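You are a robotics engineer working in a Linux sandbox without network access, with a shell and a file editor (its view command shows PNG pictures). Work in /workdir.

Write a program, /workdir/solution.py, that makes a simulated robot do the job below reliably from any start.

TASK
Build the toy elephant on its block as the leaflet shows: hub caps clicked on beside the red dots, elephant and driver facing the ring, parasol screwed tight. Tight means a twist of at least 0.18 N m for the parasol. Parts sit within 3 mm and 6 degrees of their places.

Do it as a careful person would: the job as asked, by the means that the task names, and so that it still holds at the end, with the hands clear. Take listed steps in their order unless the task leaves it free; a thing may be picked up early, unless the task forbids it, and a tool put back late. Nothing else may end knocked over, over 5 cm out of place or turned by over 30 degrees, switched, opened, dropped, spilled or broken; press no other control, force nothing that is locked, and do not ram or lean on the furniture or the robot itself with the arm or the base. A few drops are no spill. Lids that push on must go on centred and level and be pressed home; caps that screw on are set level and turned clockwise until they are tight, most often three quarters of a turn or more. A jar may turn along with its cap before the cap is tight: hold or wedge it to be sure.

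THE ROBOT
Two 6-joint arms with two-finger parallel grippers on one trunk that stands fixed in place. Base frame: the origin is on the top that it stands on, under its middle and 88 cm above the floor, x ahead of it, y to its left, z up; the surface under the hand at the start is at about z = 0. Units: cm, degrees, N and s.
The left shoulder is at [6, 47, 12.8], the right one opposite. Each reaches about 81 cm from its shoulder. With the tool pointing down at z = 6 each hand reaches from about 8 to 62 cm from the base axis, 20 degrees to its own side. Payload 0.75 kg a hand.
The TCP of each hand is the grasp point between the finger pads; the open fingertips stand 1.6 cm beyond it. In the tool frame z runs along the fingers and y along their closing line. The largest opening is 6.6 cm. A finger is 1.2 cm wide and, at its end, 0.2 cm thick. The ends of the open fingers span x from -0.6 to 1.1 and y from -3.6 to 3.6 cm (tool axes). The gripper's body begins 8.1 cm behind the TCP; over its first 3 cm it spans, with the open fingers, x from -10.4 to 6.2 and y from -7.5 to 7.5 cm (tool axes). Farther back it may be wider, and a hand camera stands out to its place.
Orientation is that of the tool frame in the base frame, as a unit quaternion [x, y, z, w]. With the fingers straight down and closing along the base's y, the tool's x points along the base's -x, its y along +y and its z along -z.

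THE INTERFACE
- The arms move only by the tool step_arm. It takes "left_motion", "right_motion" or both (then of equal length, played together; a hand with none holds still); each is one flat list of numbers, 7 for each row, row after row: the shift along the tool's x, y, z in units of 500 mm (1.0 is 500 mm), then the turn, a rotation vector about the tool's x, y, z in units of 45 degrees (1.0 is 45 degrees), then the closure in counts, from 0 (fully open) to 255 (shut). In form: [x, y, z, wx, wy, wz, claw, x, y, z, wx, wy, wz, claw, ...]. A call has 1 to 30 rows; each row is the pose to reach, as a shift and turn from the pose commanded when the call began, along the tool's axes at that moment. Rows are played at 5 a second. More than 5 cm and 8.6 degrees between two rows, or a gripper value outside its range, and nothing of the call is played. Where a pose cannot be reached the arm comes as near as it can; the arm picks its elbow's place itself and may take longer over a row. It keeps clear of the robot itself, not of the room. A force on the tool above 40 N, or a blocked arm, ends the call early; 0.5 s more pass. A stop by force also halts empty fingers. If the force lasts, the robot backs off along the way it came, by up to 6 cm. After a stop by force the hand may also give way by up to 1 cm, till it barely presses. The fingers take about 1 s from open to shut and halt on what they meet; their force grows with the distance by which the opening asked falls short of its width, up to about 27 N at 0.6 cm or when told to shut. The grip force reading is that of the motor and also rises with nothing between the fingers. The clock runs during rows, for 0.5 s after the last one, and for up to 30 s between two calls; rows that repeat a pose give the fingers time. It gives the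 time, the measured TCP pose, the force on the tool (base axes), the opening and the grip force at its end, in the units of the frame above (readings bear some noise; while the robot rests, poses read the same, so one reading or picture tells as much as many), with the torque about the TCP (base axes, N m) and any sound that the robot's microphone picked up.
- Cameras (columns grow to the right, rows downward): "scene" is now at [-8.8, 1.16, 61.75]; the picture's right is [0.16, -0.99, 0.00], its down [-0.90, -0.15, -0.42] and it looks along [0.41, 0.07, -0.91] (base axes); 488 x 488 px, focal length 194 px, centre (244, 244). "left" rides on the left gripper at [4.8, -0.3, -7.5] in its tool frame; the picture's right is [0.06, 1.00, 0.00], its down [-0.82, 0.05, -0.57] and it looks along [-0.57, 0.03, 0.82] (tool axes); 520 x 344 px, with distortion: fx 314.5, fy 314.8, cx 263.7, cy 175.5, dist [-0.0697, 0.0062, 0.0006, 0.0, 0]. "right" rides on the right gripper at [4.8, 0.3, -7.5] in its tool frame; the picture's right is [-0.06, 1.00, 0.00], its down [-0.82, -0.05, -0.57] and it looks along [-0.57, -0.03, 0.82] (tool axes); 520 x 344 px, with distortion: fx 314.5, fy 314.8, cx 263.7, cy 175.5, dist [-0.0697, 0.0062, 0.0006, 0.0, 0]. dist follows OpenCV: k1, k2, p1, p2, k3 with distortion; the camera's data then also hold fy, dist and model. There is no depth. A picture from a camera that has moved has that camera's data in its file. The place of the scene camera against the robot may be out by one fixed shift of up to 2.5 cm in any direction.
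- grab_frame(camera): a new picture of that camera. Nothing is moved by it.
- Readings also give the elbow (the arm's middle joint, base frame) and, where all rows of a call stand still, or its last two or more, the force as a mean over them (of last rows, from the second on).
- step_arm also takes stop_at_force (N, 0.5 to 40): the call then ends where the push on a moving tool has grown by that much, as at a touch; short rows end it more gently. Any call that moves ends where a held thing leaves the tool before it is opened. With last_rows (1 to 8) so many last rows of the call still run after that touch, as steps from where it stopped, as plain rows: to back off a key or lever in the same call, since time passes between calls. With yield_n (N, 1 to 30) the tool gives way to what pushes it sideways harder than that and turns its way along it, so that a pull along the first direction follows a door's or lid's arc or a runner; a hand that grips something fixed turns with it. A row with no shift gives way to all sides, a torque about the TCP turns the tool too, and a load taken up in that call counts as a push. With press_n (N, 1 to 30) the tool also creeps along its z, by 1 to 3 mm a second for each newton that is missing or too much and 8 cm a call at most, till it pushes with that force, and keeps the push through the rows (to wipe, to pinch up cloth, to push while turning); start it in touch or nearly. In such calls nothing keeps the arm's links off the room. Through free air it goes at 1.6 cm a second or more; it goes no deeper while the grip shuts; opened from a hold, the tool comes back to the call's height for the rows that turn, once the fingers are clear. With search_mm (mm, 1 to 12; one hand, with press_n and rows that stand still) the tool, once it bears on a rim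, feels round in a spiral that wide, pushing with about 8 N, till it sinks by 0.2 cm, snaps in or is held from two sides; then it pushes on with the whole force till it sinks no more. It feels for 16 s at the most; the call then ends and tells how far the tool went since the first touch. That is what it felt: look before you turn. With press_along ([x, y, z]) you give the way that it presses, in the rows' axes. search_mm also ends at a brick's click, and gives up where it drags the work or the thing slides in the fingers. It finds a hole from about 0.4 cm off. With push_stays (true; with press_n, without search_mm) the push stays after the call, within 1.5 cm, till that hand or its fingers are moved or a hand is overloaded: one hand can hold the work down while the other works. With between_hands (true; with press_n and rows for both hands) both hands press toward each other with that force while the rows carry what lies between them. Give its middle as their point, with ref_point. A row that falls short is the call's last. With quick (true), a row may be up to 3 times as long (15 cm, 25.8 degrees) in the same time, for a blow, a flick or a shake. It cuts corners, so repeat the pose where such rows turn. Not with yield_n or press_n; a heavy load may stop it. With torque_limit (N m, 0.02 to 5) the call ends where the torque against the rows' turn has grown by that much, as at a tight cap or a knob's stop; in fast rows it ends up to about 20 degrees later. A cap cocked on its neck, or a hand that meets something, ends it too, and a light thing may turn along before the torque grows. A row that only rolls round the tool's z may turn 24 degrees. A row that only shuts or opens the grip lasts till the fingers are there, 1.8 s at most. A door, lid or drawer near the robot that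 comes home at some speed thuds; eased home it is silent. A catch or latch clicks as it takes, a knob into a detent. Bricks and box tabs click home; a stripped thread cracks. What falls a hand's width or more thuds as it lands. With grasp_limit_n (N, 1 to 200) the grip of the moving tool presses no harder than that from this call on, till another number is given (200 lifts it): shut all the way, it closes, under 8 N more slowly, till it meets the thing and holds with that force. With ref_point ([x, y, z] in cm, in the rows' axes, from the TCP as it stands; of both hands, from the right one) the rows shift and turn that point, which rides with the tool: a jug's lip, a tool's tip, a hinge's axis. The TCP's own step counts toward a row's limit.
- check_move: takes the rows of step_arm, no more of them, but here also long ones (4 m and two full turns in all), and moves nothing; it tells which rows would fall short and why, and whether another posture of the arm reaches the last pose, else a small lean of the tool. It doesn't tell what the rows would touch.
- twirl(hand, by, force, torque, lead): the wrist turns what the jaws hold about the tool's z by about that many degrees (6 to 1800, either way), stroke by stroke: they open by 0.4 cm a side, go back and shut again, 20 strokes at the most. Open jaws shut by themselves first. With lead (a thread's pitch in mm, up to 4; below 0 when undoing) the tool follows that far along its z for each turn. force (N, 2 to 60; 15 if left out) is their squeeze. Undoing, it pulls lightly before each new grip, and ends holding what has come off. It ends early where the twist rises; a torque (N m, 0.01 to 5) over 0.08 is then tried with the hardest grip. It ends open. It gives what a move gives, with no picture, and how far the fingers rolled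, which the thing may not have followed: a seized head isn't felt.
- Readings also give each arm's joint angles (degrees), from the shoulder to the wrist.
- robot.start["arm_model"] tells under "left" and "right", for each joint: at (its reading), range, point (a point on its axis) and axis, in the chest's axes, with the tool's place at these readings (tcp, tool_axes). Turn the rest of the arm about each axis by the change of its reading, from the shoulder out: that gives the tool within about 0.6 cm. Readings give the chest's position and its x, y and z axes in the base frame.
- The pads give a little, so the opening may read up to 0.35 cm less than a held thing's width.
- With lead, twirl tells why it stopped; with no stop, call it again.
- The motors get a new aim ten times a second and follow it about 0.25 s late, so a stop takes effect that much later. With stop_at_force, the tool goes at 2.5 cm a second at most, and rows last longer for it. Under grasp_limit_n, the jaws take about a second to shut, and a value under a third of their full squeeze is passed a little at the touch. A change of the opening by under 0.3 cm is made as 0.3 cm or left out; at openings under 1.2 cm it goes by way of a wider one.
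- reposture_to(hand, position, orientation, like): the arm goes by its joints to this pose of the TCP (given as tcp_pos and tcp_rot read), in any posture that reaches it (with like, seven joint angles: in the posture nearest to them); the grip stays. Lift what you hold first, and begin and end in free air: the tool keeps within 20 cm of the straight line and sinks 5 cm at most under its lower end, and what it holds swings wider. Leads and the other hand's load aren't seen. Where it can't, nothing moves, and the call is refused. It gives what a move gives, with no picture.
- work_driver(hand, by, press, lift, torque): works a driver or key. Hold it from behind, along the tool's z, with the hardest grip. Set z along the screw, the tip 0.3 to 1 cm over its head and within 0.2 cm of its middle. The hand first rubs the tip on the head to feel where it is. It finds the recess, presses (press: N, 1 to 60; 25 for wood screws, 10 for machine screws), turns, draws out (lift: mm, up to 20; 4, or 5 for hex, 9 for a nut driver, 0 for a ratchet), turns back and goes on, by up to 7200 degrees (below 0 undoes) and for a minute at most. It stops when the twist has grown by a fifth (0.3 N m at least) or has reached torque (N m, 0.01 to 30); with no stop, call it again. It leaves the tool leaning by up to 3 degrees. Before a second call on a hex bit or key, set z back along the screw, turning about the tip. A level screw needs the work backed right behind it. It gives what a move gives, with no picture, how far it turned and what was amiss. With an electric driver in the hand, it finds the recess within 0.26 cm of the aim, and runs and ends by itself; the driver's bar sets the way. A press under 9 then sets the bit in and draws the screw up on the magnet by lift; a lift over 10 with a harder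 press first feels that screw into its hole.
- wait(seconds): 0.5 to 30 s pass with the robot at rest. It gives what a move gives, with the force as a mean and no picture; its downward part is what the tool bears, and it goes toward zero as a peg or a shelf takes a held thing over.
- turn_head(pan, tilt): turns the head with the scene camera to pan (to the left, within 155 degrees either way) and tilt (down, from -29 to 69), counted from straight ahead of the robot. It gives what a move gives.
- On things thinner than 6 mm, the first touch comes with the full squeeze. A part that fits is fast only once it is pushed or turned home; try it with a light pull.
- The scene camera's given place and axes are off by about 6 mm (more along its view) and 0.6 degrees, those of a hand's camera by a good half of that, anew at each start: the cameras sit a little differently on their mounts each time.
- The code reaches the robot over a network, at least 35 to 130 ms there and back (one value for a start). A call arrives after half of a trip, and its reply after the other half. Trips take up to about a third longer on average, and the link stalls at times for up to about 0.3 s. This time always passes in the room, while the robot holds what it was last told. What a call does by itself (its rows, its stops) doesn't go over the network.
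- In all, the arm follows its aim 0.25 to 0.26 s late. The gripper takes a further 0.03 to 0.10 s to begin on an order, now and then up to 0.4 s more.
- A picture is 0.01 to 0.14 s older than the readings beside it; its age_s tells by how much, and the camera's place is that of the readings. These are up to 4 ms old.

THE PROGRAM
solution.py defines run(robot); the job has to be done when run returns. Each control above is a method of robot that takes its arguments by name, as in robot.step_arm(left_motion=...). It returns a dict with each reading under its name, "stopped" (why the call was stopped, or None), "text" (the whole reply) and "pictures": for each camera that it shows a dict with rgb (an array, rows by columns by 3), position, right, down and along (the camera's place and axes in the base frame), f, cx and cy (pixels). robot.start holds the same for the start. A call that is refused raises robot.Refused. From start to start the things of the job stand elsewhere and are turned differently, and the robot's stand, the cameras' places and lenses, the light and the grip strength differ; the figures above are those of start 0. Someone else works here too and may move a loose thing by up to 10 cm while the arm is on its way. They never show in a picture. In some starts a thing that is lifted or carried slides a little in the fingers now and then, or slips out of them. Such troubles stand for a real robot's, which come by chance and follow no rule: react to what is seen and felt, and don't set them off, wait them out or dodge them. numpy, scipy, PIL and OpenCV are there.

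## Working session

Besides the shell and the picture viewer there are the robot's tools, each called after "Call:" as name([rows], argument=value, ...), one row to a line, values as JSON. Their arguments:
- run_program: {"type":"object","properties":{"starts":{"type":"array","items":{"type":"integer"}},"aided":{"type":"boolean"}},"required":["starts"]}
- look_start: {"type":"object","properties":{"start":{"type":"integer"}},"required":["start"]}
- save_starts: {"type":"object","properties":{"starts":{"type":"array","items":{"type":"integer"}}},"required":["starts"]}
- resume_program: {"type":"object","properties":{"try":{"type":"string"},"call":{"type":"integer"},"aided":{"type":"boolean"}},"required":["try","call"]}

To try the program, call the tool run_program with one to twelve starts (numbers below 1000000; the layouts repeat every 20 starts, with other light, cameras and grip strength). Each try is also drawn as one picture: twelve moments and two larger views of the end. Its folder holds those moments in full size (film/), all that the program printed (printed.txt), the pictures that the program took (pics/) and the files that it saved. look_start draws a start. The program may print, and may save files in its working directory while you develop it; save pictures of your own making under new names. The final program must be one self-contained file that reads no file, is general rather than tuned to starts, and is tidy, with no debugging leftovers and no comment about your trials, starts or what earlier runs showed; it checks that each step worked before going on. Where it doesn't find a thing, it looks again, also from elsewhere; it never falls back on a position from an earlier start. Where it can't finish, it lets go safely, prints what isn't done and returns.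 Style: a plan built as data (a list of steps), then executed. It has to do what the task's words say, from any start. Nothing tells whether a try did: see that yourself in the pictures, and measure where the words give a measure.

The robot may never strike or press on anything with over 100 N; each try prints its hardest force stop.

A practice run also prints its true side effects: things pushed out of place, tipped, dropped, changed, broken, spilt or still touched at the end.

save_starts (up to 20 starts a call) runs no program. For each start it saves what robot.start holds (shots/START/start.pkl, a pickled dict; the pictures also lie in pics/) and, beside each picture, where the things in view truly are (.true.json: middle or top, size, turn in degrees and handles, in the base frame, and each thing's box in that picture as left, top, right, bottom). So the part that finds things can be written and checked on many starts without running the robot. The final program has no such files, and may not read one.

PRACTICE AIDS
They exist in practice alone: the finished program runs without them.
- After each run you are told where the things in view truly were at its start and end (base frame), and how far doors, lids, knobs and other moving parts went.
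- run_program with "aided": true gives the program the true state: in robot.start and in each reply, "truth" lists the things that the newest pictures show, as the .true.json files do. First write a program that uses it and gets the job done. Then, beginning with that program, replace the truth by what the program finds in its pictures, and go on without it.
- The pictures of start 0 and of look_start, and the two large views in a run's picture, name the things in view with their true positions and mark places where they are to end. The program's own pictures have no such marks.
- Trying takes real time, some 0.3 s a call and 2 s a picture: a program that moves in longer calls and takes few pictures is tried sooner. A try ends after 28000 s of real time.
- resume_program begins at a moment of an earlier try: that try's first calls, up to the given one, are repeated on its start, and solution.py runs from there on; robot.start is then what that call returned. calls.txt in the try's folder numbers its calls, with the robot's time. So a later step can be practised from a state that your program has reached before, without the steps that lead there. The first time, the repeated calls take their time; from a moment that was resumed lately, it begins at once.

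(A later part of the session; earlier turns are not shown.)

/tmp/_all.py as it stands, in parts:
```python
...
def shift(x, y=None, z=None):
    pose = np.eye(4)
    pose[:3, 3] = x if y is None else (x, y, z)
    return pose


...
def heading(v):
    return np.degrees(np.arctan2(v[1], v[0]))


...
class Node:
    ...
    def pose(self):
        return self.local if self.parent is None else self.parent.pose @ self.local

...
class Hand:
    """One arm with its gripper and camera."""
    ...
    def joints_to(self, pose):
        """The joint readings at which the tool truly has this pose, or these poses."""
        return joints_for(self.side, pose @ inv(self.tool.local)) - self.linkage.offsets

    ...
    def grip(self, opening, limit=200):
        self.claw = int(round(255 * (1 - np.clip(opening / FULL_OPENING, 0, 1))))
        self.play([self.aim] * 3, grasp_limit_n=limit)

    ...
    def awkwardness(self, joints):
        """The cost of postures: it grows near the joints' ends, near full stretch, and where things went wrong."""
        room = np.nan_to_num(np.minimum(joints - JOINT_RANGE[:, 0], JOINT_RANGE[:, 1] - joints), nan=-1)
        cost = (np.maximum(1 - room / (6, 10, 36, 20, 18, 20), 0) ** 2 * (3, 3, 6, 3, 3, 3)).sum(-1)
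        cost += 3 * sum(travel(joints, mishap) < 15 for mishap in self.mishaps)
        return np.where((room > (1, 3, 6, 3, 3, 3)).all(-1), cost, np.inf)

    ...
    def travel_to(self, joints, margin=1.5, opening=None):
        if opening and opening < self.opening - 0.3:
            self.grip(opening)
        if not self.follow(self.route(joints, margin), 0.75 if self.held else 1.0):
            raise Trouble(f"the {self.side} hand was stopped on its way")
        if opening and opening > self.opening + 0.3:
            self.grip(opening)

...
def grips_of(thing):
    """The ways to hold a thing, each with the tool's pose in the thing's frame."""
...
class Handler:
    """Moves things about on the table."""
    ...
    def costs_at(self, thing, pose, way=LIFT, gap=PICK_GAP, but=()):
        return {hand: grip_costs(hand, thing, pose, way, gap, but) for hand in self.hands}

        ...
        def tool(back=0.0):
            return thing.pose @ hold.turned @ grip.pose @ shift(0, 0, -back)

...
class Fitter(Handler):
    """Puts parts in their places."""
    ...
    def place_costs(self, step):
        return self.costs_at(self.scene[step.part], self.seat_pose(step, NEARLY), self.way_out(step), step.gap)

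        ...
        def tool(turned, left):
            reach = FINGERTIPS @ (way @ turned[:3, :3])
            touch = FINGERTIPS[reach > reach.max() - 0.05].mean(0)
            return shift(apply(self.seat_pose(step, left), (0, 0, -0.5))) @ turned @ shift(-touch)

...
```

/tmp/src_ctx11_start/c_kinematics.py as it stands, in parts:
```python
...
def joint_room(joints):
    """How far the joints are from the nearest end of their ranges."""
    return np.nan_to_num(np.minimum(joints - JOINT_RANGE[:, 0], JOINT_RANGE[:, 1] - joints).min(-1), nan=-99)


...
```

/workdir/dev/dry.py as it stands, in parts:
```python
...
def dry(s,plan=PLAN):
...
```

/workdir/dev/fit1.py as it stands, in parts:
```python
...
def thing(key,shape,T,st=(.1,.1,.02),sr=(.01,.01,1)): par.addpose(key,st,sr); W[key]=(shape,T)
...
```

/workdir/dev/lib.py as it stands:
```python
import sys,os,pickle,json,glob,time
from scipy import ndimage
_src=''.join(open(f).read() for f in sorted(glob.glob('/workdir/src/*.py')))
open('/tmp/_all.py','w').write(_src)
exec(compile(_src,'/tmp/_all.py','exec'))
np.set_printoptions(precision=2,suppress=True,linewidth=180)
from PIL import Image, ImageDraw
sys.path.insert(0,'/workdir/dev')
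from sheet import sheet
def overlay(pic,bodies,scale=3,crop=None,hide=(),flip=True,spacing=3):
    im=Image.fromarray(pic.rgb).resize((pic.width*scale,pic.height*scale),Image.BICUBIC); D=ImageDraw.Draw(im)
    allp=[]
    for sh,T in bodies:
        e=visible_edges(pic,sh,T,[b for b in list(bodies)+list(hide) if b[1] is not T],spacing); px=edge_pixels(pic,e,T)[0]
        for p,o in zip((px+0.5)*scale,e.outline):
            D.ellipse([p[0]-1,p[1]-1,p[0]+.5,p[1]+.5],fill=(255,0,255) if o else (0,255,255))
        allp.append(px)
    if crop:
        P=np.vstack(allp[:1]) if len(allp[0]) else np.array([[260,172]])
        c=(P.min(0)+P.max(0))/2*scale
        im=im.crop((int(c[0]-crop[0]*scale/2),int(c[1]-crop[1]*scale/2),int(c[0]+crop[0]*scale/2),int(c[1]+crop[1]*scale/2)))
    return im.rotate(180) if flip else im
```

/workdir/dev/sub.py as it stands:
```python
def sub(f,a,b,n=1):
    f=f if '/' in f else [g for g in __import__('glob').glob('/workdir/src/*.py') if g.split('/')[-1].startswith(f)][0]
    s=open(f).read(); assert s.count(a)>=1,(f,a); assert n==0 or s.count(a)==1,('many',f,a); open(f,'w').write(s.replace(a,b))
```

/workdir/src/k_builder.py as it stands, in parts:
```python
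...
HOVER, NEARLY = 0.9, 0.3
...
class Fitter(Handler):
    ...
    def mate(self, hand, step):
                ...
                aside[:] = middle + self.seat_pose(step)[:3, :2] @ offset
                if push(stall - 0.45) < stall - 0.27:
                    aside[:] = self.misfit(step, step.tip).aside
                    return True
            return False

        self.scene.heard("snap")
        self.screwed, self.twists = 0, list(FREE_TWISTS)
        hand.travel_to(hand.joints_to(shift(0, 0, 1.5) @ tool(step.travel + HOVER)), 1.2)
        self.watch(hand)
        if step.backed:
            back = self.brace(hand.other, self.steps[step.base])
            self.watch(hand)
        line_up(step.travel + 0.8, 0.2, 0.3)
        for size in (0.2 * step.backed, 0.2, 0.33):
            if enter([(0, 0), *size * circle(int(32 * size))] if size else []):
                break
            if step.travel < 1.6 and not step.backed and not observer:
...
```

```bash
cd /workdir; cat src/g_hand.py; grep '^12 ' /tmp/o2; cat dev/truescene.py
```

```text
# ---------------------------------------------------------------- moving a hand

FULL_OPENING, STAND_OFF = 6.6, 4.0
GRAZE = 0.15  # the fingertips may come nearer to the table than to all else
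PARKED = np.array([0, -25, 100, 0, 105, 0.0])
STIFFNESS = np.array([300, 470, 640, 120, 150, 25])  # of the joints, in N cm for a degree
SWAY = spread_of(0.08, 0.2)
JITTER = spread_of(0.008, 0.04)
# Balls round the gripper's body in the tool's frame: x, y, z and radius.
HAND_BALLS = np.array([*((0, y, -8.8, 2.9) for y in (-5.6, -2.8, 0, 2.8, 5.6)), (5.2, 0, -8.4, 1.9),
                       (-4.5, 0, -11.5, 3.0), (-8.4, 0, -12.0, 3.8), (0, 0, -13, 4.0), (0, 0, -17, 4.0),
                       (0, 0, -21, 4.8)])
# The robot keeps its grippers out of upright capsules round its mast and its arms' feet: x, y, top and radius.
KEEP_OUT = [(0, 0, 12, 5.6), (7.3, 47, 3.7, 11.5), (7.3, -47, 3.7, 11.5)]


class Trouble(Exception):
    """Something did not go as it should."""


@lru_cache(maxsize=64)
def finger_balls(opening):
    """Small balls along the edges of both fingers."""
    rings = finger_solids(opening)[0].vertices.reshape(-1, 4, 3)
    tip, root = rings[[0, 1], 2:], rings[[7, 2], 2:]
    shares = np.linspace(0, 1, 16) * np.linspace(0.4, 1, 16)
    rails = tip + (root - tip) * shares[:, None, None, None]
    points = np.concatenate([rails, rails.mean(1, keepdims=True)], 1).reshape(-1, 3)
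    balls = np.vstack([np.c_[points, 0.03 * (1.6 - points[:, 2])],
                       *((x, opening / 2 + 1.7, -5.6, 1.5) for x in (-1.5, 1.5))])
    return np.vstack([balls, balls * (1, -1, 1, 1)])


@lru_cache(maxsize=64)
def shape_balls(shape):
    """Balls strewn evenly over a shape."""
    size = shape.radius / 6
    _, first = np.unique(np.round(shape.skin[0] / size), axis=0, return_index=True)
    return np.c_[shape.skin[0][first], np.full(len(first), 0.1)]


def room_among(bodies, middles, radii, most):
    """The room between each ball and the nearest of these (shape, pose) pairs, up to `most`."""
    radii = np.broadcast_to(radii, middles.shape[:-1])
    room = np.full(radii.shape, float(most))
    low, high = middles.reshape(-1, 3).min(0), middles.reshape(-1, 3).max(0)
    for shape, pose in bodies:
        middle = apply(pose, shape.middle)
        if norm(middle - np.clip(middle, low, high)) < shape.radius + most + 5:
            points = apply(inv(pose), middles)
            near = norm(np.maximum(abs(points - shape.middle) - shape.half, 0), axis=-1) - radii < room
            distances = shape.tree.query(points[near], distance_upper_bound=most + 5, eps=0.1)[0]
            room[near] = np.minimum(room[near], distances - radii[near])
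    return room


class Hand:
    """One arm with its gripper and camera."""

    def __init__(self, robot, scene, side):
        self.robot, self.scene, self.side = robot, scene, side
        self.linkage = scene.add(Linkage(side), np.diag([1.0, 1.0, 1.0, 2.2, 2.2, 2.2]) ** 2)
        self.tool = scene.add(Node(parent=self.linkage), SWAY)
        mount = inv(self.read_pose(robot.start)) @ Picture(robot.start["pictures"][side]).read_pose
        self.camera = scene.add(Camera(side, mount, self.tool), spread_of((0.2, 0.2, 0.35), 0.25))
        self.linkage.joints = joints_for(side, self.read_pose(robot.start))
        self.take_reading(robot.start)
        self.aim, self.claw, self.held, self.width = self.joints, 0, None, 0
        self.mishaps = []
        # Friction leaves each joint this far from its aim after it has moved down, and after it has moved up.
        self.lag = np.array([(0.12, 2.0, 0.75, 0.15, 0.18, 0.17), (-0.1, 0.08, -0.02, -0.14, -0.19, -0.17)])
        scene.hands[side] = self

    @property
    def joints(self):
        return self.linkage.joints

    @property
    def fingers(self):
        return shape_of(finger_solids, self.opening)

    @property
    def other(self):
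        return self.scene.hands[SIDES[1 - SIDES.index(self.side)]]

    def read_pose(self, reply):
        pose = shift(reply[f"{self.side}_tcp_pos"])
        pose[:3, :3] = Rotation.from_quat(reply[f"{self.side}_tcp_rot"]).as_matrix()
        return pose

    def take_reading(self, reply):
        self.opening = reply[f"{self.side}_opening"]
        self.force, self.torque = np.array(reply[f"{self.side}_ft_force"]), np.array(reply[f"{self.side}_torque"])
        self.take_pose(self.read_pose(reply))

    def take_pose(self, read_pose):
        joints = joints_for(self.side, read_pose)
        self.scene.fade(self.tool, np.exp(-norm(joints - self.joints) / 120), SWAY)
        self.scene.loosen(self.tool, JITTER)
        self.linkage.joints = joints
        self.linkage.correct(0)

    def joints_to(self, pose):
        """The joint readings at which the tool truly has this pose, or these poses."""
        return joints_for(self.side, pose @ inv(self.tool.local)) - self.linkage.offsets

    def pose_at(self, joints):
        return tool_pose(self.side, joints + self.linkage.offsets) @ self.tool.local

    def call(self, method, **arguments):
        try:
            reply = getattr(self.robot, method)(**arguments)
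        except self.robot.Refused as refusal:
            raise Trouble(f"the robot refused a move: {refusal}") from None
        for hand in self.scene.hands.values():
            hand.take_reading(reply)
        self.reply = reply
        self.scene.sounds += str(reply.get("heard", ""))
        return reply

    def play(self, aims, **options):
        """Plays one row for each set of joint aims; tells whether the arm went through with them."""
        aims = np.vstack([spaced(self.side, np.array([self.aim, aims[0]]), 1.0, ease=False)[1:-1], aims])
        for first in range(0, len(aims), 30):
            poses = inv(tool_pose(self.side, self.aim)) @ tool_pose(self.side, aims[first:first + 30])
            rows = [(*twist_of(pose) / np.repeat([50, 45], 3), self.claw) for pose in poses]
            reply = self.call("step_arm", **{f"{self.side}_motion": np.ravel(rows).tolist()}, **options)
            self.aim = aims[first:first + 30][-1]
            if reply["stopped"] or any("reach" in key for key in reply):
                for hand in (self, self.other):
                    hand.take_aim(hand.joints)
                self.reply = reply
                return False
        return True

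    def friction(self, joints):
        """The middle and the half width of the band in which the joints come to rest about their aims."""
        reach = norm((tool_pose(self.side, joints) @ (0, 0, -13, 1))[..., :2] - SHOULDER[self.side][:2], axis=-1)
        scale = 1 + np.multiply.outer(reach / 37 - 1, (0, 1, 0, 0, 0, 0))
        return scale * self.lag.mean(0), scale * (self.lag[0] - self.lag[1]) / 2

    def take_aim(self, joints, **options):
        """Makes the arm's aim known, by sending it to these joint readings."""
        self.aim = joints - self.friction(joints)[0]
        pose = tool_pose(self.side, self.aim)
        try:
            self.call("reposture_to", hand=self.side, position=pose[:3, 3].tolist(),
                      orientation=Rotation.from_matrix(pose[:3, :3]).as_quat().tolist(), **options)
        except Trouble:
            self.aim = self.joints

    def relax(self):
        """Stops pushing."""
        aim = self.joints - self.friction(self.joints)[0]
        self.play(spaced(self.side, np.array([self.aim, aim]), 0.3)[1:])

    def follow(self, path, pace=1.0, free=True, force=np.zeros(3), **options):
        """Moves through joint readings, each joint aimed ahead by its friction and by its share of a force."""
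        path = spaced(self.side, np.vstack([self.joints, path]), pace)
        ahead = np.minimum(np.arange(1, len(path)) + 1, len(path) - 1)
        ways = np.tanh((path[ahead] - path[np.maximum(ahead - 4, 0)]) / (0.04, 0.04, 0.06, 0.12, 0.12, 0.12))
        torques = force @ self.pose_at(path[-1])[:3, :3] @ np.degrees(jacobian(self.side, path[-1])[:3])
        middle, half = self.friction(path)
        rests = path - middle + torques / STIFFNESS
        aims = rests + half * np.vstack([ways[0], ways])
        done = self.play([*aims, aims[-1], *([aims[-1], rests[-1]] if free else [])], **options)
        if done and free:
            misses = np.clip(self.joints - path[-1], -0.5, 0.5) * (abs(ways[-1]) > 0.9)
            self.lag += misses * np.where([ways[-1] < 0, ways[-1] > 0], 0.35, 0.12)
        return done

    def line_to(self, pose, start=None):
        """Joint readings along a straight way to a pose."""
        start = self.tool.pose if start is None else start
        step = twist_of(inv(start) @ pose)
        count = int(max(norm(step[:3]) / 0.5, norm(step[3:]) / 3)) + 1
        return self.joints_to(np.array([start @ nudge(step * (k + 1) / count) for k in range(count)]))

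    def glide(self, pose, pace=0.3, **options):
        path = self.line_to(pose)
        if joint_room(path).min() < 0:
            raise Trouble(f"the {self.side} hand cannot reach there")
        return self.follow(path, pace, **options)

    def error_at(self, pose, point):
        """How far a point of the tool, in cm, and the tool's axes, in degrees, are from a pose."""
        off = inv(self.tool.pose) @ pose
        return norm(apply(off, point) - point), norm(twist_of(off)[3:])

    def settle(self, pose, point=np.zeros(3), within=0.1, pace=0.3):
        """Goes straight to a pose and corrects until the readings agree."""
        for _ in range(4):
            distance, angle = self.error_at(pose, point)
            if distance < within and angle < 0.4 + 4 * within:
                break
            if not self.glide(pose, pace):
                raise Trouble(f"the {self.side} hand met something")
        if self.error_at(pose, point)[0] > 0.8:
            raise Trouble(f"the {self.side} hand does not get to its goal")

    def grip(self, opening, limit=200):
        self.claw = int(round(255 * (1 - np.clip(opening / FULL_OPENING, 0, 1))))
        self.play([self.aim] * 3, grasp_limit_n=limit)

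    # ------------------------------------------------------------ keeping clear

    def balls(self, joints, opening, load):
        """Balls round the arm and its load at many joint readings: their middles, and their radii."""
        links = link_poses(self.side, joints + self.linkage.offsets)
        tools = links[-1] @ self.tool.local
        balls = [HAND_BALLS, finger_balls(round(opening, 1))]
        if load:
            carried = shape_balls(load[0].shape)
            balls.append(np.c_[apply(load[1], carried[:, :3]), carried[:, 3]])
        balls = np.vstack(balls)
        middles = balls[:, :3] @ np.swapaxes(tools[:, :3, :3], 1, 2) + tools[:, None, :3, 3]
        elbow, wrist = links[2][:, None, :3, 3], links[4][:, None, :3, 3]
        forearm = elbow + (wrist - elbow) * np.linspace(0, 0.85, 6)[:, None]
        return np.concatenate([middles, forearm], 1), np.r_[balls[:, 3], np.full(6, 4.8)]

    def holds(self):
        return self.held is not None and abs(self.opening - self.width) < 0.5

    def load(self):
        return (self.held, self.held.local) if self.held else None

    def clearance(self, joints, opening=None, load=None, but=(), most=3.0, alone=False):
        """The room between the arm and all else at many joint readings; up to `most`, and negative out of reach."""
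        joints = np.atleast_2d(joints)
        reached = joint_room(joints) >= 0
        middles, radii = self.balls(np.where(reached[:, None], joints, PARKED),
                                    self.opening if opening is None else opening, load)
        bodies = self.scene.obstacles([*but, self.held])
        room = np.minimum(middles[..., 2] - radii + GRAZE, room_among(bodies, middles, radii, most))
        gripper = slice(len(HAND_BALLS) + len(finger_balls(0)))
        for *top, radius in KEEP_OUT:
            off = np.maximum(middles[:, gripper] - top, (-np.inf, -np.inf, 0))
            room[:, gripper] = np.minimum(room[:, gripper], norm(off, axis=-1) - radii[gripper] - radius)
        if not alone:
            others, other_radii = self.other.balls(self.other.joints[None], self.other.opening, None)
            for large in (other_radii > 1, other_radii <= 1):
                distances, nearest = cKDTree(others[0, large]).query(middles, k=[1, 2, 3], distance_upper_bound=15)
                gaps = (distances - np.r_[other_radii[large], 0][nearest]).min(2) - radii
                room = np.minimum(room, gaps - 1.0)
        return np.where(reached, room.min(1), -9)

    def awkwardness(self, joints):
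        """The cost of postures: it grows near the joints' ends, near full stretch, and where things went wrong."""
        room = np.nan_to_num(np.minimum(joints - JOINT_RANGE[:, 0], JOINT_RANGE[:, 1] - joints), nan=-1)
        cost = (np.maximum(1 - room / (6, 10, 36, 20, 18, 20), 0) ** 2 * (3, 3, 6, 3, 3, 3)).sum(-1)
        cost += 3 * sum(travel(joints, mishap) < 15 for mishap in self.mishaps)
        return np.where((room > (1, 3, 6, 3, 3, 3)).all(-1), cost, np.inf)

    def route(self, goal, margin=1.5):
        """A way through free air to these joint readings, as a list of such readings."""
        stops = [np.clip(self.joints, *JOINT_RANGE.T), goal, PARKED]
        for end in stops[:2]:
            pose = self.pose_at(end)
            inward = unit((SHOULDER[self.side] - pose[:3, 3]) * (1, 1, 0))
            ways = [*(Z * up + inward * back for up, back in ((4, 0), (9, 1), (15, 4), (22, 9), (5, 7), (12, 14))),
                    -5 * pose[:3, 2], -11 * pose[:3, 2]]
            stops += list(self.joints_to(np.array([shift(way) @ pose for way in ways])))
            stops += [end + (0, -lift, 0, 0, 0, 0) for lift in (12, 30)]
        stops = np.array(stops)
        rooms = self.clearance(stops, load=self.load())
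        usable = [k for k in range(len(stops)) if k < 2 or rooms[k] > margin]
        queue, reached = [(0.0, 0.0, [0])], set()
        while queue:
            _, length, way = heapq.heappop(queue)
            if way[-1] in reached or (len(way) > 1 and not self.is_clear(stops, rooms, way[-2:], margin)):
                continue
            if way[-1] == 1:
                return stops[way[1:]]
            reached.add(way[-1])
            for k in usable:
                if k not in reached:
                    total = length + travel(stops[way[-1]], stops[k]) + 5
                    heapq.heappush(queue, (total + travel(stops[k], goal), total, way + [k]))
        raise Trouble(f"the {self.side} hand finds no free way")

    def is_clear(self, stops, rooms, leg, margin):
        """Whether a leg keeps the margin, or near its ends at least the room that they have."""
        path = spaced(self.side, stops[leg], 0.3, ease=False)
        needed = np.full(len(path), float(margin))
        for end, steps in zip(leg, (np.arange(len(path)), np.arange(len(path))[::-1])):
            needed = np.minimum(needed, min(rooms[end] - 0.05, 0.7 * rooms[end]) + 0.12 * steps)
        return all((self.clearance(path[k::4], load=self.load(), most=margin + 0.1) >= needed[k::4]).all()
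                   for k in (2, 0, 1, 3) if k < len(path))

    def travel_to(self, joints, margin=1.5, opening=None):
        if opening and opening < self.opening - 0.3:
            self.grip(opening)
        if not self.follow(self.route(joints, margin), 0.75 if self.held else 1.0):
            raise Trouble(f"the {self.side} hand was stopped on its way")
        if opening and opening > self.opening + 0.3:
            self.grip(opening)

    def park(self):
        if abs(self.joints - PARKED).max() > 5:
            self.travel_to(PARKED)

    def retreat(self):
        """Opens the empty fingers and backs them out from wherever they are."""
        opening = self.widest_opening(self.tool.pose, self.opening, 0.4, [])
        if 0.3 < self.opening < opening - 0.3:
            self.grip(opening)
        back = self.tool.pose @ shift(0, 0, -STAND_OFF)
        here, there = self.clearance(self.joints_to(np.array([self.tool.pose, back])), most=1.5)
        if there > here + 0.1:
            with suppress(Trouble):
                self.glide(back, 0.25)
        self.park()

    def widest_opening(self, pose, width, least, but):
        """The widest opening round a part with which the fingers keep clear at a pose."""
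        gaps = np.array([least, 0.8, 1.2, 1.8, 2.6, 3.8, 6])
        openings = np.minimum(width + gaps, FULL_OPENING)
        rooms = np.array([self.clearance(self.joints_to(pose), wide, but=but, alone=True)[0] for wide in openings])
        clear = rooms > np.clip(rooms[0] - 0.04, np.where(gaps > 1.5, 0.25, -np.inf), 0.4)
        return openings[np.logical_and.accumulate(clear).sum() - 1]


def travel(joints, others):
    return norm((joints - others) * (1, 1, 0.8, 0.4, 0.4, 0.25), axis=-1)


def spaced(side, path, pace, ease=True):
    """A path of joint angles cut into rows; at pace 1 a row goes 3.2 cm or 6 degrees at the most."""
    counts = abs(np.diff(path, axis=0)).max(1).astype(int) + 1
    fine = np.vstack([path[:1], *(np.linspace(a, b, n + 1)[1:] for a, b, n in zip(path, path[1:], counts))])
    poses = tool_pose(side, fine)
    lengths = np.maximum(norm(np.diff(poses[:, :3, 3], axis=0), axis=1) / 3.2,
                         np.degrees(norm(np.diff(poses[:, :3, :3], axis=0), axis=(1, 2))) / np.sqrt(2) / 6)
    run = np.r_[0, np.cumsum(lengths + 1e-9)] / pace
    speeds = np.ones(int(run[-1]) + 1 + 2 * ease)
    if ease:
        speeds = np.minimum(speeds, 0.34 * np.minimum(np.arange(len(speeds)) + 1, len(speeds) - np.arange(len(speeds))))
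    marks = np.r_[0, np.cumsum(speeds)] / speeds.sum() * run[-1]
    return np.column_stack([np.interp(marks, run, column) for column in fine.T])


12 55s rest:l0/-0 faxle:l2/-110 raxle:l3/-100 fwhee:r1/70 drive:r3/-20 rwhee:r1/70 <l tight 0.01 3.00 glide/settle> <l tight -0.01 2.83 glide/brace> <r tight 0.05 -0.49 glide/push> <r tight 0.07 -0.49 glide/let_go> fcap:r3/80 <l tight 0.06 3.00 glide/brace> rcap:r4/80 <l tight 0.07 2.88 glide/brace> eleph:l4/-30 saddl:l5/-30 <l tight -9.00 -9.00 travel_to/mate> <l tight -9.00 -9.00 glide/settle> seat:l1/-30 study:True drive:r2/-20 paras:r0/-10 screw r2/100 250 141
exec(open('/workdir/dev/replay.py').read())
def truths(s):
    out={}
    for c in ('scene','left','right'):
        for t in json.load(open(f'/workdir/shots/{s}/pics/000_{c}.true.json'))['things']: out[t['name']]=t
    return out
MAP={'leaflet':('toy elephant leaflet',90),'block':('toy cart',90),'rest':('axle rest',0),'rack':('wheel rack',180),'elephant':('brass elephant',90),'saddle':('red saddle',90),'holder':('parasol block',0),'seat':('round seat',0),'driver':('elephant driver',90),'parasol':('parasol',0)}
def true_scene(sc,s):
    tr=truths(s)
    for n,(k,dy) in MAP.items():
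        th=sc[n]
        if k not in tr: print('missing',s,k); t=dict(centre=[tr['toy cart']['centre'][0]+6,-12,2],yaw=0,tilt=0)
        else: t=tr[k]
        pose=shift(*t['centre'][:2],0)@rz(t['yaw']+dy)@th.resting(Z)
        if n=='block': pose=shift(.83,0,0)@pose
        if n=='parasol':
            if t['tilt']<10: sc.reset(th,sc['holder'],NESTS[n][1],spread_of(.01,.1)); th.found,th.new=True,False; continue
            pose=shift(*t['centre'][:2],0)@rz(t['yaw'])@ry(t['tilt'])@shift(-th.shape.middle); pose=shift(0,0,-apply(pose,th.shape.vertices)[:,2].min())@pose
        sc.reset(th,None,pose,spread_of(.01,.1)); th.found,th.new=True,False
    for n,v in NESTS.items():
        if n!='parasol': sc.reset(sc[n],sc[v[0]],v[1],spread_of(.01,.1)); sc[n].found,sc[n].new=True,False
def layout(s):
    """a world in layout s, from the truth or, where that is incomplete, from a run's own survey"""
    sc,L,R,eyes=world()
    if s in (1,7,13,18):
        fs=[f for f in sorted(glob.glob('/workdir/runs/*/states/surveyed.pkl')) if int(f.split('start')[1].split('/')[0])%20==s]
        if not fs: return None
        thaw(sc,pickle.load(open(fs[-1],'rb'))['scene'])
    else: true_scene(sc,s)
    for h in (L,R): h.linkage.offsets=np.zeros(6); h.tool.local=np.eye(4); h.take_pose(tool_pose(h.side,PARKED)); h.aim=PARKED
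    return sc,L,R,eyes
```

```bash
cd /workdir; cat src/c_kinematics.py; cat > /tmp/t1.py <<'E'
__name__='x'; exec(open('/workdir/dev/dry.py').read())
_f=Hand.follow
def f(self,path,*a,**k):
    r=joint_room(np.atleast_2d(path)).min()
    if not r>0.5: print('room',r,self.side,np.round(path[-1],1),sys._getframe(2).f_code.co_name)
    return _f(self,path,*a,**k)
Hand.follow=f
dry(12)
E
python3 /tmp/t1.py
```

```text
# ---------------------------------------------------------------- the arms' geometry
# Joint angles are counted about the z, y, y, z, y and z axes of the links.

SIDES = ("left", "right")
SHOULDER = {"left": np.array([6, 47, 12.8]), "right": np.array([6, -47, 12.8])}
JOINT_AXES = (2, 1, 1, 2, 1, 2)
LINKS = np.array([(0, 0, 0), (5.955, 0, 30), (0, 0, 30), (0, 0, 0), (0, 0, 0), (0, 0, 19.98)])
JOINT_RANGE = np.array([(-76.5, 76.5), (-45, 70), (12, 158), (-170, 170), (8, 126), (-175, 175)])


def link_poses(side, joints):
    """The poses at the six joints and at the tool, for one or many sets of joint angles."""
    joints = np.radians(joints)
    pose, poses = shift(SHOULDER[side]), []
    for k, axis in enumerate(JOINT_AXES):
        spin = np.tile(np.eye(4), joints.shape[:-1] + (1, 1))
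        a, b = (axis + 1) % 3, (axis + 2) % 3
        spin[..., a, a] = spin[..., b, b] = np.cos(joints[..., k])
        spin[..., b, a] = np.sin(joints[..., k])
        spin[..., a, b] = -spin[..., b, a]
        poses.append(pose @ spin)
        pose = poses[-1] @ shift(LINKS[k])
    return poses + [pose]


def tool_pose(side, joints):
    return link_poses(side, joints)[-1]


def joints_for(side, pose):
    """The elbow-up joint angles for one or many tool poses; NaN beyond the arm's reach."""
    x, y, z = np.moveaxis(pose[..., :3, 3] - pose[..., :3, 2] * LINKS[5, 2] - SHOULDER[side], -1, 0)
    upper, lower, crook = norm(LINKS[1]), LINKS[2, 2], np.arctan2(LINKS[1, 0], LINKS[1, 2])
    cosine = (x * x + y * y + z * z - upper ** 2 - lower ** 2) / (2 * upper * lower)
    bend = np.arccos(np.where(abs(cosine) < 1.03, np.clip(cosine, -1, 1), np.nan))
    lean = np.arctan2(np.hypot(x, y), z) - np.arctan2(lower * np.sin(bend), upper + lower * cosine) - crook
    arm = np.degrees(np.stack([np.arctan2(y, x), lean, bend + crook, 0 * x, 0 * x, 0 * x], -1))
    wrist = np.swapaxes(tool_pose(side, arm), -1, -2)[..., :3, :3] @ pose[..., :3, :3]
    arm[..., 3] = np.degrees(np.arctan2(wrist[..., 1, 2], wrist[..., 0, 2]))
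    arm[..., 4] = np.degrees(np.arccos(np.clip(wrist[..., 2, 2], -1, 1)))
    arm[..., 5] = np.degrees(np.arctan2(wrist[..., 2, 1], -wrist[..., 2, 0]))
    return arm


def joint_room(joints):
    """How far the joints are from the nearest end of their ranges."""
    return np.nan_to_num(np.minimum(joints - JOINT_RANGE[:, 0], JOINT_RANGE[:, 1] - joints).min(-1), nan=-99)


def jacobian(side, joints):
    """The tool's shift and turn, along its own axes, for a degree of each joint."""
    *links, tool = link_poses(side, joints)
    axes = np.array([link[:3, axis] for link, axis in zip(links, JOINT_AXES)])
    arms = tool[:3, 3] - np.array([link[:3, 3] for link in links])
    return np.hstack([np.radians(np.cross(axes, arms)) @ tool[:3, :3], axes @ tool[:3, :3]]).T


def adjoint(pose):
    """Carries a small shift and turn from a pose's own axes to those that the pose is given in."""
    matrix = np.zeros((6, 6))
    matrix[:3, :3] = matrix[3:, 3:] = pose[:3, :3]
    matrix[:3, 3:] = np.radians(np.cross(pose[:3, 3], pose[:3, :3].T).T)
    return matrix


room -0.7727294569603433 left [-72.9  58.5  11.2  29.4 100.3 -66.9] mate
12 54s rest:l0/-0 faxle:l2/-110 <l tight 0.07 2.83 f/glide> <l tight 0.06 2.63 f/glide> raxle:l3/-100 <l tight -0.02 3.00 f/glide> <l tight -0.01 3.00 f/glide> fwhee:r1/70 <r tight 0.04 1.18 f/glide> <r tight 0.01 1.18 f/glide> drive:r3/-20 rwhee:r1/70 <l tight 0.01 3.00 f/glide> <l tight -0.01 2.83 f/glide> <l tight 0.02 2.83 f/glide> <r tight 0.05 -0.49 f/glide> <r tight 0.07 -0.49 f/glide> <l tight -0.02 2.89 f/glide> fcap:r3/80 <l tight 0.06 3.00 f/glide> <l tight 0.06 3.00 f/glide> <r tight 0.07 0.90 f/glide> <l tight 0.06 2.43 f/glide> rcap:r4/80 <l tight 0.07 2.88 f/glide> <l tight 0.07 2.88 f/glide> <r tight 0.07 1.18 f/glide> <l tight 0.07 2.74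 f/glide> eleph:l4/-30 saddl:l5/-30 <l tight -9.00 -9.00 f/travel_to> <l tight -9.00 -9.00 f/glide> seat:l1/-30 study:True drive:r2/-20 paras:r0/-10 screw r2/100 250 141
```

```bash
cd /workdir; python3 - <<'E'
exec(open('/workdir/dev/sub.py').read())
sub('k_', """        hand.travel_to(hand.joints_to(shift(0, 0, 1.5) @ tool(step.travel + HOVER)), 1.2)
""", """        above = hand.joints_to(np.array([shift(0, 0, up) @ tool(step.travel + HOVER) for up in (1.5, 0.7, 0)]))
        hand.travel_to(above[np.minimum(joint_room(above), 3).argmax()], 1.2)
""")
E
cat > /tmp/t1.py <<'E'
__name__='x'; exec(open('/workdir/dev/dry.py').read())
_p=Handler.plan_relay
def p(self,thing,*a):
    t=time.time(); r=_p(self,thing,*a); print('relay',thing.name,'from',thing.pose[:3,3].round(1),round(heading(thing.pose[:,0])),'cost',round(r.cost,1),'hold',r.hold and (r.hold.hand.side,round(r.hold.cost,1),r.hold.grip.width),'to',r.pose[:3,3].round(1) if r.hold else None,r.pose[:3,2].round(1) if r.hold else None,'%.0fs'%(time.time()-t)); return r
Handler.plan_relay=p
_g2=Handler.grasp
def g(self,thing,hold):
    if thing.name=='driver': print('grasp',hold.hand.side,round(hold.cost,1),hold.grip.width,round(hold.grip.cost,1),thing.pose[:3,3].round(1))
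    return _g2(self,thing,hold)
Handler.grasp=g
dry(int(sys.argv[1]))
E
(python3 /tmp/t1.py 10 > /tmp/o1 & python3 /tmp/t1.py 13 >/tmp/o2; wait); cut -c1-200 /tmp/o1 /tmp/o2; cat src/c_models.py
```

```text
relay elephant from [43.2 12.8  0.5] -92 cost 1.6 hold ('left', np.float64(0.7), 4.92) to [15.7  3.   0.5] [0. 0. 1.] 1s
relay parasol from [ 43.4 -14.1   2.4] 148 cost 4.1 hold ('right', np.float64(2.5), 4.8) to [  5.6 -14.    2.4] [0.9 0.5 0. ] 18s
relay driver from [50.  -3.3  0. ] 177 cost 8.0 hold ('right', np.float64(6.9), 2.37) to [20.7  2.8  0. ] [0. 0. 1.] 36s
grasp right 6.9 2.37 4.8 [50.  -3.3  0. ]
grasp right 1.0 1.75 0.4 [20.7  2.8  0. ]
10 95s faxle:l2/-100 eleph:l1/-10 raxle:l1/-120 fwhee:r1/80 paras:r2/-70 rwhee:r1/60 fcap:r2/70 <l tight 0.09 3.00 glide/brace> rcap:r3/80 <l tight 0.02 3.00 glide/brace> eleph:r1/-20 saddl:l2/-20 sea
relay elephant from [34.  17.5  0.5] 80 cost 0.2 hold ('left', np.float64(0.0), 4.92) to [38.3 24.   0.5] [0. 0. 1.] 1s
relay driver from [37.7  1.5  0. ] 119 cost 6.5 hold ('right', np.float64(4.4), 1.75) to [14.7 -8.8  0. ] [0. 0. 1.] 27s
grasp right 4.4 1.75 1.2 [37.7  1.5  0. ]
relay driver from [14.7 -8.8  0. ] 150 cost 7.0 hold ('right', np.float64(6.6), 1.4) to [ 23.7 -17.8   0. ] [0. 0. 1.] 25s
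grasp right 7.0 1.4 6.4 [14.7 -8.8  0. ]
13 89s faxle:l5/-110 eleph:l0/-0 drive:r4/-30 raxle:l2/-100 fwhee:r3/80 <l tight 0.03 2.40 glide/settle> <l tight 0.01 2.40 glide/brace> rwhee:r4/80 fcap:r4/80 <l tight 0.03 3.00 glide/brace> rcap:r6/
# ---------------------------------------------------------------- the things' shapes


def finger_solids(opening):
    """Both fingers in the tool's frame. Each is a loop; a row holds x, z and thickness outside, then inside."""
    loop = np.array([(-0.15, 1.60, 0.16, 0.20, -0.17, 0.55), (0.85, 1.59, 0.17, 0.22, -0.17, 0.55),
                     (1.91, -3.88, 2.08, 1.02, -4.34, 1.68), (2.74, -4.75, 1.95, 1.91, -5.28, 1.71),
                     (2.75, -5.28, 1.92, 1.93, -5.44, 1.74), (2.41, -5.75, 1.89, 1.80, -5.58, 1.90),
                     (-2.80, -5.75, 1.93, -1.78, -5.55, 1.69), (-2.18, -3.88, 1.98, -1.12, -3.75, 1.67),
                     (-1.72, -2.65, 1.63, -0.94, -3.28, 1.56)])
    x, z = loop[:, [3, 3, 0, 0]], loop[:, [4, 4, 1, 1]]
    y = opening / 2 - 0.014 + 0.105 * (1.6 - z) + loop[:, [5, 5, 2, 2]] * (0, 1, 1, 0)
    rings = np.stack([x, y, z], -1)
    return [loft(half, BLACK, closed=True) for half in (rings, rings[:, ::-1] * (1, -1, 1))]


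def cart_solids():
    """From the middle of the deck's top; x points away from the ring, y away from the red dots."""
    solids = [prism(rounded(14.0, 6.4, 0.8), -0.65, 0), ring(0.79, 0.14, shift(-7.74, 0, -0.24))]
    solids += [spot(0.35, shift(x, y, 0), HOLE) for x in (-2.31, 2.69) for y in (-1.35, 1.35)]
    for x in (-4.42, 4.42):
        solids += [spot(0.39, shift(x, -2.58, 0), RED),
                   lathe([(0.72, -3.18), (0.72, 3.18)], shift(x, 0, -1.35) @ rx(90))]
        solids += [spot(0.34, shift(x, 3.18 * end, -1.35) @ rx(-90 * end), HOLE) for end in (1, -1)]
    return solids


def stand_solids():
    """The block that the cart rests on, in the frame of a cart that lies squarely on it."""
    return [box((-3.49, -3.36, -5.63), (3.49, 3.36, -0.65), colour=WOOD),
            *(box((-1.08, 3.36 * side, -5.63), (1.08, 4.05 * side, -0.22), colour=WOOD) for side in (1, -1))]


def wheel_solids():
    """From the hub's middle, with z along the bore."""
    return [lathe([(1.95, -0.26), (2.38, -0.26), (2.38, 0.26), (1.95, 0.26)], sides=36, closed=True),
            lathe([(0.41, -0.5), (0.7, -0.5), (0.7, 0.5), (0.41, 0.5)], closed=True)]


def axle_solids():
    """From the middle of its wheel, with z toward the tip."""
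    return [wheel_solids()[0], lathe([(0.7, -0.5), (0.7, 0.5)]),
            lathe([(0.29, 0.5), (0.29, 8.05), (0.22, 8.15), (0.22, 8.75), (0.17, 8.87)], sides=16)]


def cap_solids():
    """From the middle of its mouth, with z toward the closed end."""
    return [lathe([(0.79, 0), (0.79, 0.08)]),
            lathe([(0.8, 0.08), (0.8, 1.05), (0.72, 1.24), (0.55, 1.4), (0.29, 1.53)], colour=RED),
            spot(0.29, rx(180), HOLE), spot(0.28, shift(0, 0, 1.53), BRASS)]


def rest_solids():
    """The axle rest; the axles' tips point along x."""
    solids = [box((-6.0, -6.5, 0), (6.0, 6.5, 0.5), colour=WOOD)]
    for y in (-3.4, 3.4):
        solids += [box((-1.5, y + 0.38 * side, 0.5), (3.5, y + 0.89 * side, 3.14), colour=WOOD) for side in (1, -1)]
    return solids


def rack_solids():
    """The wheel rack; x points from the caps to the wheels."""
    return [box((-5.5, -7.0, 0), (5.5, 7.0, 0.5), colour=WOOD),
            box((1.83, -6.62, 0.5), (4.25, 6.62, 1.5), colour=WOOD),
            box((-4.43, -5.98, 0.5), (-2.07, 5.98, 2.16), colour=WOOD),
            *(box((-4.43, y + 0.66 * side, 2.16), (-2.07, y + 1.03 * side, 2.41), colour=WOOD, weight=0.3)
              for y in (-3.4, 3.4) for side in (1, -1))]


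def holder_solids():
    """The parasol's block."""
    return [box((-3.0, -3.0, 0), (3.0, 3.0, 2.0), colour=WOOD), spot(0.73, shift(0, 0, 2.0), HOLE)]


def leaflet_solids():
    """The leaning leaflet; it faces along -x."""
    return [prism([(-9.65, 0.8), (9.65, 0), (5.2, 26.5)], -21.0, 21.0, rx(90), colour=WHITE)]


def elephant_solids():
    """From the middle between its soles; x points to the tail."""
    solids = [egg((2.06, 2.47, 4.27), shift(0.02, 0, 5.49) @ ry(90), 32),
              egg((1.7, 1.76, 1.85), shift(-5.03, 0, 6.54) @ ry(90)),
              lathe([(1.14, 7.4), (1.14, 7.83)], shift(0.1, 0, 0)),
              lathe([(0.27, 7.83), (0.27, 9.35)], shift(0.1, 0, 0), 12),
              lathe([(0.87, 7.9), (0.87, 8.4)], shift(-4.83, 0, 0)),
              box((-4.83 - 0.25, -0.25, 8.4), (-4.83 + 0.25, 0.25, 9.08)),
              hose([(-6.11, 0, 6.42), (-7.45, 0, 5.37), (-7.59, 0, 4.02), (-7.74, 0, 2.59), (-8.45, 0, 2.12),
                    (-9.08, 0, 2.35), (-9.44, 0, 3.21)], (1.04, 0.78, 0.62, 0.49, 0.38, 0.34, 0.31), weight=0.5),
              hose([(4.15, 0, 6.15), (4.85, 0, 5.2), (4.81, 0, 2.85)], (0.16, 0.17, 0.22), weight=0.3)]
    for side in (1, -1):
        solids += [egg((1.64, 1.18, 0.2), shift(-3.92, 2.16 * side, 6.32) @ rz(32.0 * side) @ ry(90) @ rx(90),
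                       weight=0.5),
                   hose([(-6.09, 0.94 * side, 5.52), (-6.88, 1.23 * side, 4.77), (-7.81, 1.31 * side, 4.63)],
                        (0.24, 0.19, 0.08), colour=WHITE, weight=0.3)]
        for x in (-2.5, 2.5):
            solids += [lathe([(0.87, 0), (0.87, 0.46), (0.78, 0.72), (0.83, 0.9), (0.72, 1.24), (0.82, 2.94),
                              (1.03, 4.65)], shift(x, 1.35 * side, 0), 16),
                       lathe([(0.24, -0.5), (0.29, -0.41), (0.29, 0)], shift(x, 1.35 * side, 0), 12)]
    return solids


def saddle_solids():
    """From the lower end of its hole; the flaps hang down on either side of x."""
    half = np.array([(2.8, -2.93, 2.6, -2.93), (2.8, -1.04, 2.6, -1.15), (1.39, 0.23, 1.3, 0)])
    rings = [[(-2.0, v, w), (2.0, v, w), (2.0, y, z), (-2.0, y, z)]
             for y, z, v, w in np.vstack([half, half[::-1] * (-1, 1, -1, 1)])]
    return [loft(rings, RED), spot(0.34, shift(0, 0, 0.23), HOLE),
            *(box((-2.0, 2.6 * side, -3.2), (2.0, 2.8 * side, -2.93), weight=0.5) for side in (1, -1))]


def seat_solids():
    """From the middle of its underside."""
    return [lathe([(0.34, 0), (1.3, 0), (1.85, 0.32), (1.88, 1.7), (2.07, 1.77), (2.09, 1.97), (1.69, 1.97),
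                   (1.68, 0.35), (0.34, 0.35)], sides=36, closed=True)]


def driver_solids():
    """From the middle of its underside; it faces along -x."""
    return [lathe([(0.83, 0), (0.83, 0.9)]),
            lathe([(0.82, 0.9), (0.61, 1.26), (0.59, 1.5), (0.75, 2.12), (0.72, 2.31), (0.52, 2.57), (0.3, 2.72)],
                  colour=GREEN),
            egg((0.52, 0.52, 0.54), shift(0, 0, 3.1), 16),
            egg((0.7, 0.7, 0.4), shift(0, 0, 3.55), colour=WHITE),
            hose([(-0.55, -0.68, 0.44), (-1.15, -0.66, 0.48), (-1.28, -0.33, 0.45), (-1.28, 0.33, 0.45),
                  (-1.15, 0.66, 0.48), (-0.55, 0.68, 0.44)], [0.26] * 6, weight=0.7),
            *(hose([(-0.05, 0.74 * side, 2.22), (-0.6, 0.89 * side, 1.64), (-1.24, 0.33 * side, 1.72)], [0.17] * 3,
                   weight=0.7) for side in (1, -1))]


def parasol_solids():
    """From the mouth of its sleeve."""
    return [lathe([(0.6, 0), (0.6, 1.37), (0.3, 1.78), (0.3, 4.78)], sides=16),
            lathe([(2.4, 4.78), (2.4, 5.62)], sides=36),
            lathe([(2.4, 5.62), (1.99, 6.05), (1.33, 6.49), (0.31, 6.76)], sides=36, colour=GREEN),
            lathe([(0.24, 6.76), (0.3, 7.25), (0.05, 7.85)], sides=12, weight=0.3)]


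def hand_solids():
    """The gripper's rail, motor and cameras, in the tool's frame."""
    return [box((-2.5, -7.5, -10.2), (2.5, 7.5, -7.2), colour=BLACK),
            box((-3.0, -3.0, -23.0), (3.0, 3.0, -10.2), colour=BLACK),
            box((-10.6, -2.3, -14.0), (-3.0, 2.3, -10.0), colour=BLACK),
            box((4.2, -1.2, -9.6), (6.3, 1.2, -7.4), colour=BLACK)]


def mast_solids():
    """The robot's mast and the feet of its arms, in the base frame."""
    return [lathe([(4.9, 0), (4.9, 4.5), (3.6, 4.6), (3.2, 11.0)], colour=BLACK),
            lathe([(2.1, 0), (2.1, 36.0)], shift(0, 0, 11.0) @ ry(-13), colour=BLACK),
            *(lathe([(10.3, 0), (10.3, 1.5), (6.5, 1.6), (6.5, 17.0)], shift(x, y, 0), colour=BLACK)
              for x, y, _ in SHOULDER.values())]


@lru_cache(maxsize=64)
def shape_of(solids, *sizes):
    return Shape(*solids(*sizes))
```

```bash
cd /workdir; head -30 dev/replay.py; cat dev/mk.py; cat dev/build.py; diff /tmp/src_ctx11_start/j_handling.py src/j_handling.py
```

```text
"""offline copies of saved states"""
import sys; sys.path.insert(0,'/workdir/dev')
from lib import *
_h=open('/workdir/dev/hooks.py').read()
exec(_h[_h.index('def freeze'):_h.index('def wrap_method')])
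class Fake:
    def __init__(s): s.start=pickle.load(open('/workdir/shots/0/start.pkl','rb'))
def world():
    r=Fake(); sc=Scene(); L,R=(Hand(r,sc,s) for s in SIDES); eyes=Eyes(r,sc)
    return sc,L,R,eyes
def load(path,which='before'):
    d=pickle.load(open(path,'rb')); sc,L,R,eyes=world()
    st=d[which]; thaw(sc,pickle.loads(st) if isinstance(st,bytes) else st)
    cam=eyes.head if d['side']=='scene' else sc.hands[d['side']].camera
    p=Picture(d['frame']); p.table_tint=cam.table_tint if cam.table_tint is not None else p.measure_table()
    if d['side']!='scene' and which=='before': sc.hands[d['side']].take_pose(p.read_pose@inv(cam.mount))
    return sc,L,R,eyes,cam,p,d
def builder(path):
    sc,L,R,eyes=world(); st=pickle.load(open(path,'rb')); thaw(sc,st['scene'])
    b=Builder.__new__(Builder); b.scene,b.hands,b.eyes=sc,[L,R],eyes; b.steps={s.part:s for s in PLAN}; b.done=set(st.get('done',()))
    return b
def why(h,j,opening,but):
    m,r=h.balls(np.atleast_2d(j),opening,None); out={'table':m[0,:,2]-r}
    out['mast']=room_among([(shape_of(mast_solids),np.eye(4))],m,r,3)[0]
    for t in h.scene.things.values():
        if t.found and t not in but: out[t.name]=room_among([(t.shape,t.pose)],m,r,3)[0]
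    n=min(out,key=lambda k:out[k].min()); k=out[n].argmin()
    return '%s %.2f ball %s r%.1f'%(n,out[n][k],apply(inv(h.pose_at(j)),m[0,k]).round(1),r[k])
"""mk.py last [resume=run_dir:k | resume=run_dir:k:lookcall] [skip=..] [extra files]"""
import sys,subprocess,pickle
last=int(sys.argv[1]); res=None; skip=[]; extra=[]; look=None
for a in sys.argv[2:]:
    if a.startswith('resume='):
        d,k,*l=a[7:].split(':'); res=f'/workdir/runs/{d}/states/{k}.pkl'
        if l: look=(f'/workdir/runs/{d}/looks/{l[0]}.pkl',int(l[0]))
        print('resume',d,'call',look[1] if l else pickle.load(open(res,'rb'))['calls'])
    elif a.startswith('skip='): skip=list(map(int,a[5:].split(',')))
    else: extra.append(a)
open('/tmp/cfg.py','w').write(f'LAST={last}\nRESUME={res!r}\nLOOK={look!r}\nSKIP={skip}\n')
subprocess.run(['python3','dev/build.py','dev/hooks.py','/tmp/cfg.py','dev/x_job.py',*extra])
"""build.py [extra files...]: solution.py = src/*.py + extra (dev hooks / experiments)"""
import glob,sys
text=''.join(open(f).read() for f in sorted(glob.glob('/workdir/src/*.py')))
text=text.rstrip('\n')+'\n'
for f in sys.argv[1:]: text+='\n\n'+open(f).read()
open('/workdir/solution.py','w').write(text); compile(text,'solution.py','exec'); print(len(text.splitlines()),'lines')
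6a7,8
> Stop = namedtuple("Stop", "pose costs extra")
> Relay = namedtuple("Relay", "cost hold pose")
54c56,57
<         hand.travel_to(hand.joints_to(tool(STAND_OFF)), opening=hand.widest_opening(tool(2.2), grip.width, PICK_GAP, [thing]))
---
>         opening = hand.widest_opening(tool(2.2), grip.width, PICK_GAP, [thing])
>         hand.travel_to(hand.joints_to(tool(STAND_OFF)), opening=opening)
143,144c146,155
<         """Where to put a thing down so that it can be taken anew: the cost, the first hold, and the pose."""
<         best = (np.inf, None, None)
---
>         """Where to put a thing down so that it can be taken anew, for its place or for further stops on its way."""
>         stops, best = [], Relay(np.inf, None, None)
> 
>         def onward(stop):
>             return stop.extra + best_hold(thing, stop.costs, place_costs).cost
> 
>         def by_way_of(stop):
>             hold = best_hold(thing, pick_costs, stop.costs)
>             return Relay(hold.cost + onward(stop), hold, stop.pose)
> 
146,152c157,160
<             for count, poses in enumerate(islice(self.free_poses(thing, up), 14)):
<                 for pose in poses:
<                     costs = self.costs_at(thing, pose)
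<                     first = best_hold(thing, pick_costs, costs)
<                     option = (first.cost + best_hold(thing, costs, place_costs).cost + 2 * rank, first, pose)
<                     best = min(best, option, key=lambda option: option[0])
<                 if best[0] < 2 + count + 2 * rank:
---
>             for count, poses in enumerate(islice(self.free_poses(thing, up), 5 if rank else 14)):
>                 stops += [Stop(pose, self.costs_at(thing, pose), 2 * rank) for pose in poses]
>                 best = min(best, *map(by_way_of, stops[-len(poses):]), key=attrgetter("cost"))
>                 if best.cost < 2 + count + 2 * rank:
153a162,165
>         for _ in range(2):
>             if stops and best.cost == np.inf:
>                 place_costs = {hand: np.hstack([stop.costs[hand] + onward(stop) for stop in stops]) for hand in self.hands}
>                 best = min(map(by_way_of, stops), key=attrgetter("cost"))
157c169
<         """Puts a thing down where it can be taken in a good grip, unless that costs too much."""
---
>         """Puts a thing down where it can be taken in a better grip, unless that costs too much; tells if it did."""
162a175
>         return cost < unless
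```

```bash
cd /workdir; cat > /tmp/t2.py <<'E'
__name__='x'; exec(open('/workdir/dev/dry.py').read())
_fe=Fitter.fetch
def fe(self,step):
    if step.part=='driver':
        part=self.scene['driver']; pc=self.place_costs(step); kc=self.costs_at(part,part.pose); G=grips_of(part)
        print('cart',self.scene['cart'].pose[:3,3].round(1),round(heading(self.scene['cart'].pose[:,0])),'driver',part.pose[:3,3].round(1),round(heading(part.pose[:,0])))
        for h in self.hands:
            for w in sorted({g.width for g in G}):
                m=np.array([g.width==w for g in G]); gc=np.array([g.cost for g in G])
                print(h.side,w,'pick',(kc[h].min(1)+gc)[m].min().round(1),'place',(pc[h].min(1)+gc)[m].min().round(1),'both',(kc[h].min(1)+pc[h].min(1)+gc)[m].min().round(1))
        for k,g in enumerate(G):
            if g.width==1.75 and g.cost<0.9:
                for h in self.hands:
                    j=h.joints_to(part.pose@g.pose); print(h.side,round(g.cost,1),j.round(0),h.awkwardness(j).round(1),why(h,j,2.55,[part]) if np.isfinite(j).all() else '')
        raise SystemExit
    return _fe(self,step)
Fitter.fetch=fe
dry(int(sys.argv[1]))
E
(python3 /tmp/t2.py 10 > /tmp/o1 & python3 /tmp/t2.py 13 >/tmp/o2; wait); cut -c1-200 /tmp/o1 /tmp/o2
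```

```text
cart [37.6 -2.   5.6] 0 driver [50.  -3.3  0. ] 177
left 1.4 pick 7.9 place 6.8 both inf
left 1.75 pick inf place 1.3 both inf
left 2.37 pick inf place 4.8 both inf
right 1.4 pick 6.9 place 6.4 both inf
right 1.75 pick inf place 0.6 both inf
right 2.37 pick 5.9 place 4.6 both inf
left 0.8 [-45.  nan  nan  nan  nan  nan] inf 
right 0.8 [40. nan nan nan nan nan] inf 
left 0.4 [-47.  nan  nan  nan  nan  nan] inf 
right 0.4 [43. nan nan nan nan nan] inf 
left 0.0 [-49.  nan  nan  nan  nan  nan] inf 
right 0.0 [45. nan nan nan nan nan] inf 
left 0.4 [-51.  nan  nan  nan  nan  nan] inf 
right 0.4 [  48.   63.   26.   -8.   85. -129.] 2.6 elephant -3.34 ball [ -8.4   0.  -12. ] r3.8
left 0.8 [-54.  nan  nan  nan  nan  nan] inf 
right 0.8 [  50.   54.   46.  -17.   69. -122.] 0.0 elephant -2.64 ball [ -8.4  -0.  -12. ] r3.8
cart [27.6 -2.4  5.6] 0 driver [14.7 -8.8  0. ] 150
left 1.4 pick 9.0 place 6.4 both inf
left 1.75 pick inf place 0.7 both inf
left 2.37 pick inf place 4.7 both inf
right 1.4 pick 6.6 place 6.0 both 7.0
right 1.75 pick inf place 0.2 both inf
right 2.37 pick inf place 4.3 both inf
left 0.8 [-76.  nan  nan  nan  nan  nan] inf 
right 0.8 [ 67.  17. 112.  26.  51. -99.] 0.0 elephant -1.09 ball [ 0.  -5.6 -8.8] r2.9
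left 0.4 [-79.  59.  34.  -7.  94. 131.] inf elephant -1.16 ball [ 0.  -5.6 -8.8] r2.9
right 0.4 [ 72.  17. 110.  13.  52. -85.] 0.3 elephant -1.16 ball [ 0.  -5.6 -8.8] r2.9
left 0.0 [-81.  50.  51.  -0.  79. 129.] inf elephant -0.16 ball [ 0.  -5.6 -8.8] r2.9
right 0.0 [ 78.  18. 108.   0.  54. -72.] inf elephant -0.16 ball [ 0.  -5.6 -8.8] r2.9
left 0.4 [-84.  44.  62.   9.  68. 123.] inf mast -0.38 ball [ -8.4  -0.  -12. ] r3.8
right 0.4 [ 83.  20. 105. -11.  59. -62.] inf mast -0.38 ball [ -8.4   0.  -12. ] r3.8
left 0.8 [-88.  41.  70.  20.  59. 114.] inf mast -2.61 ball [ -8.4  -0.  -12. ] r3.8
right 0.8 [ 87.  24. 102. -20.  66. -53.] inf mast -2.61 ball [ -8.4   0.  -12. ] r3.8
```

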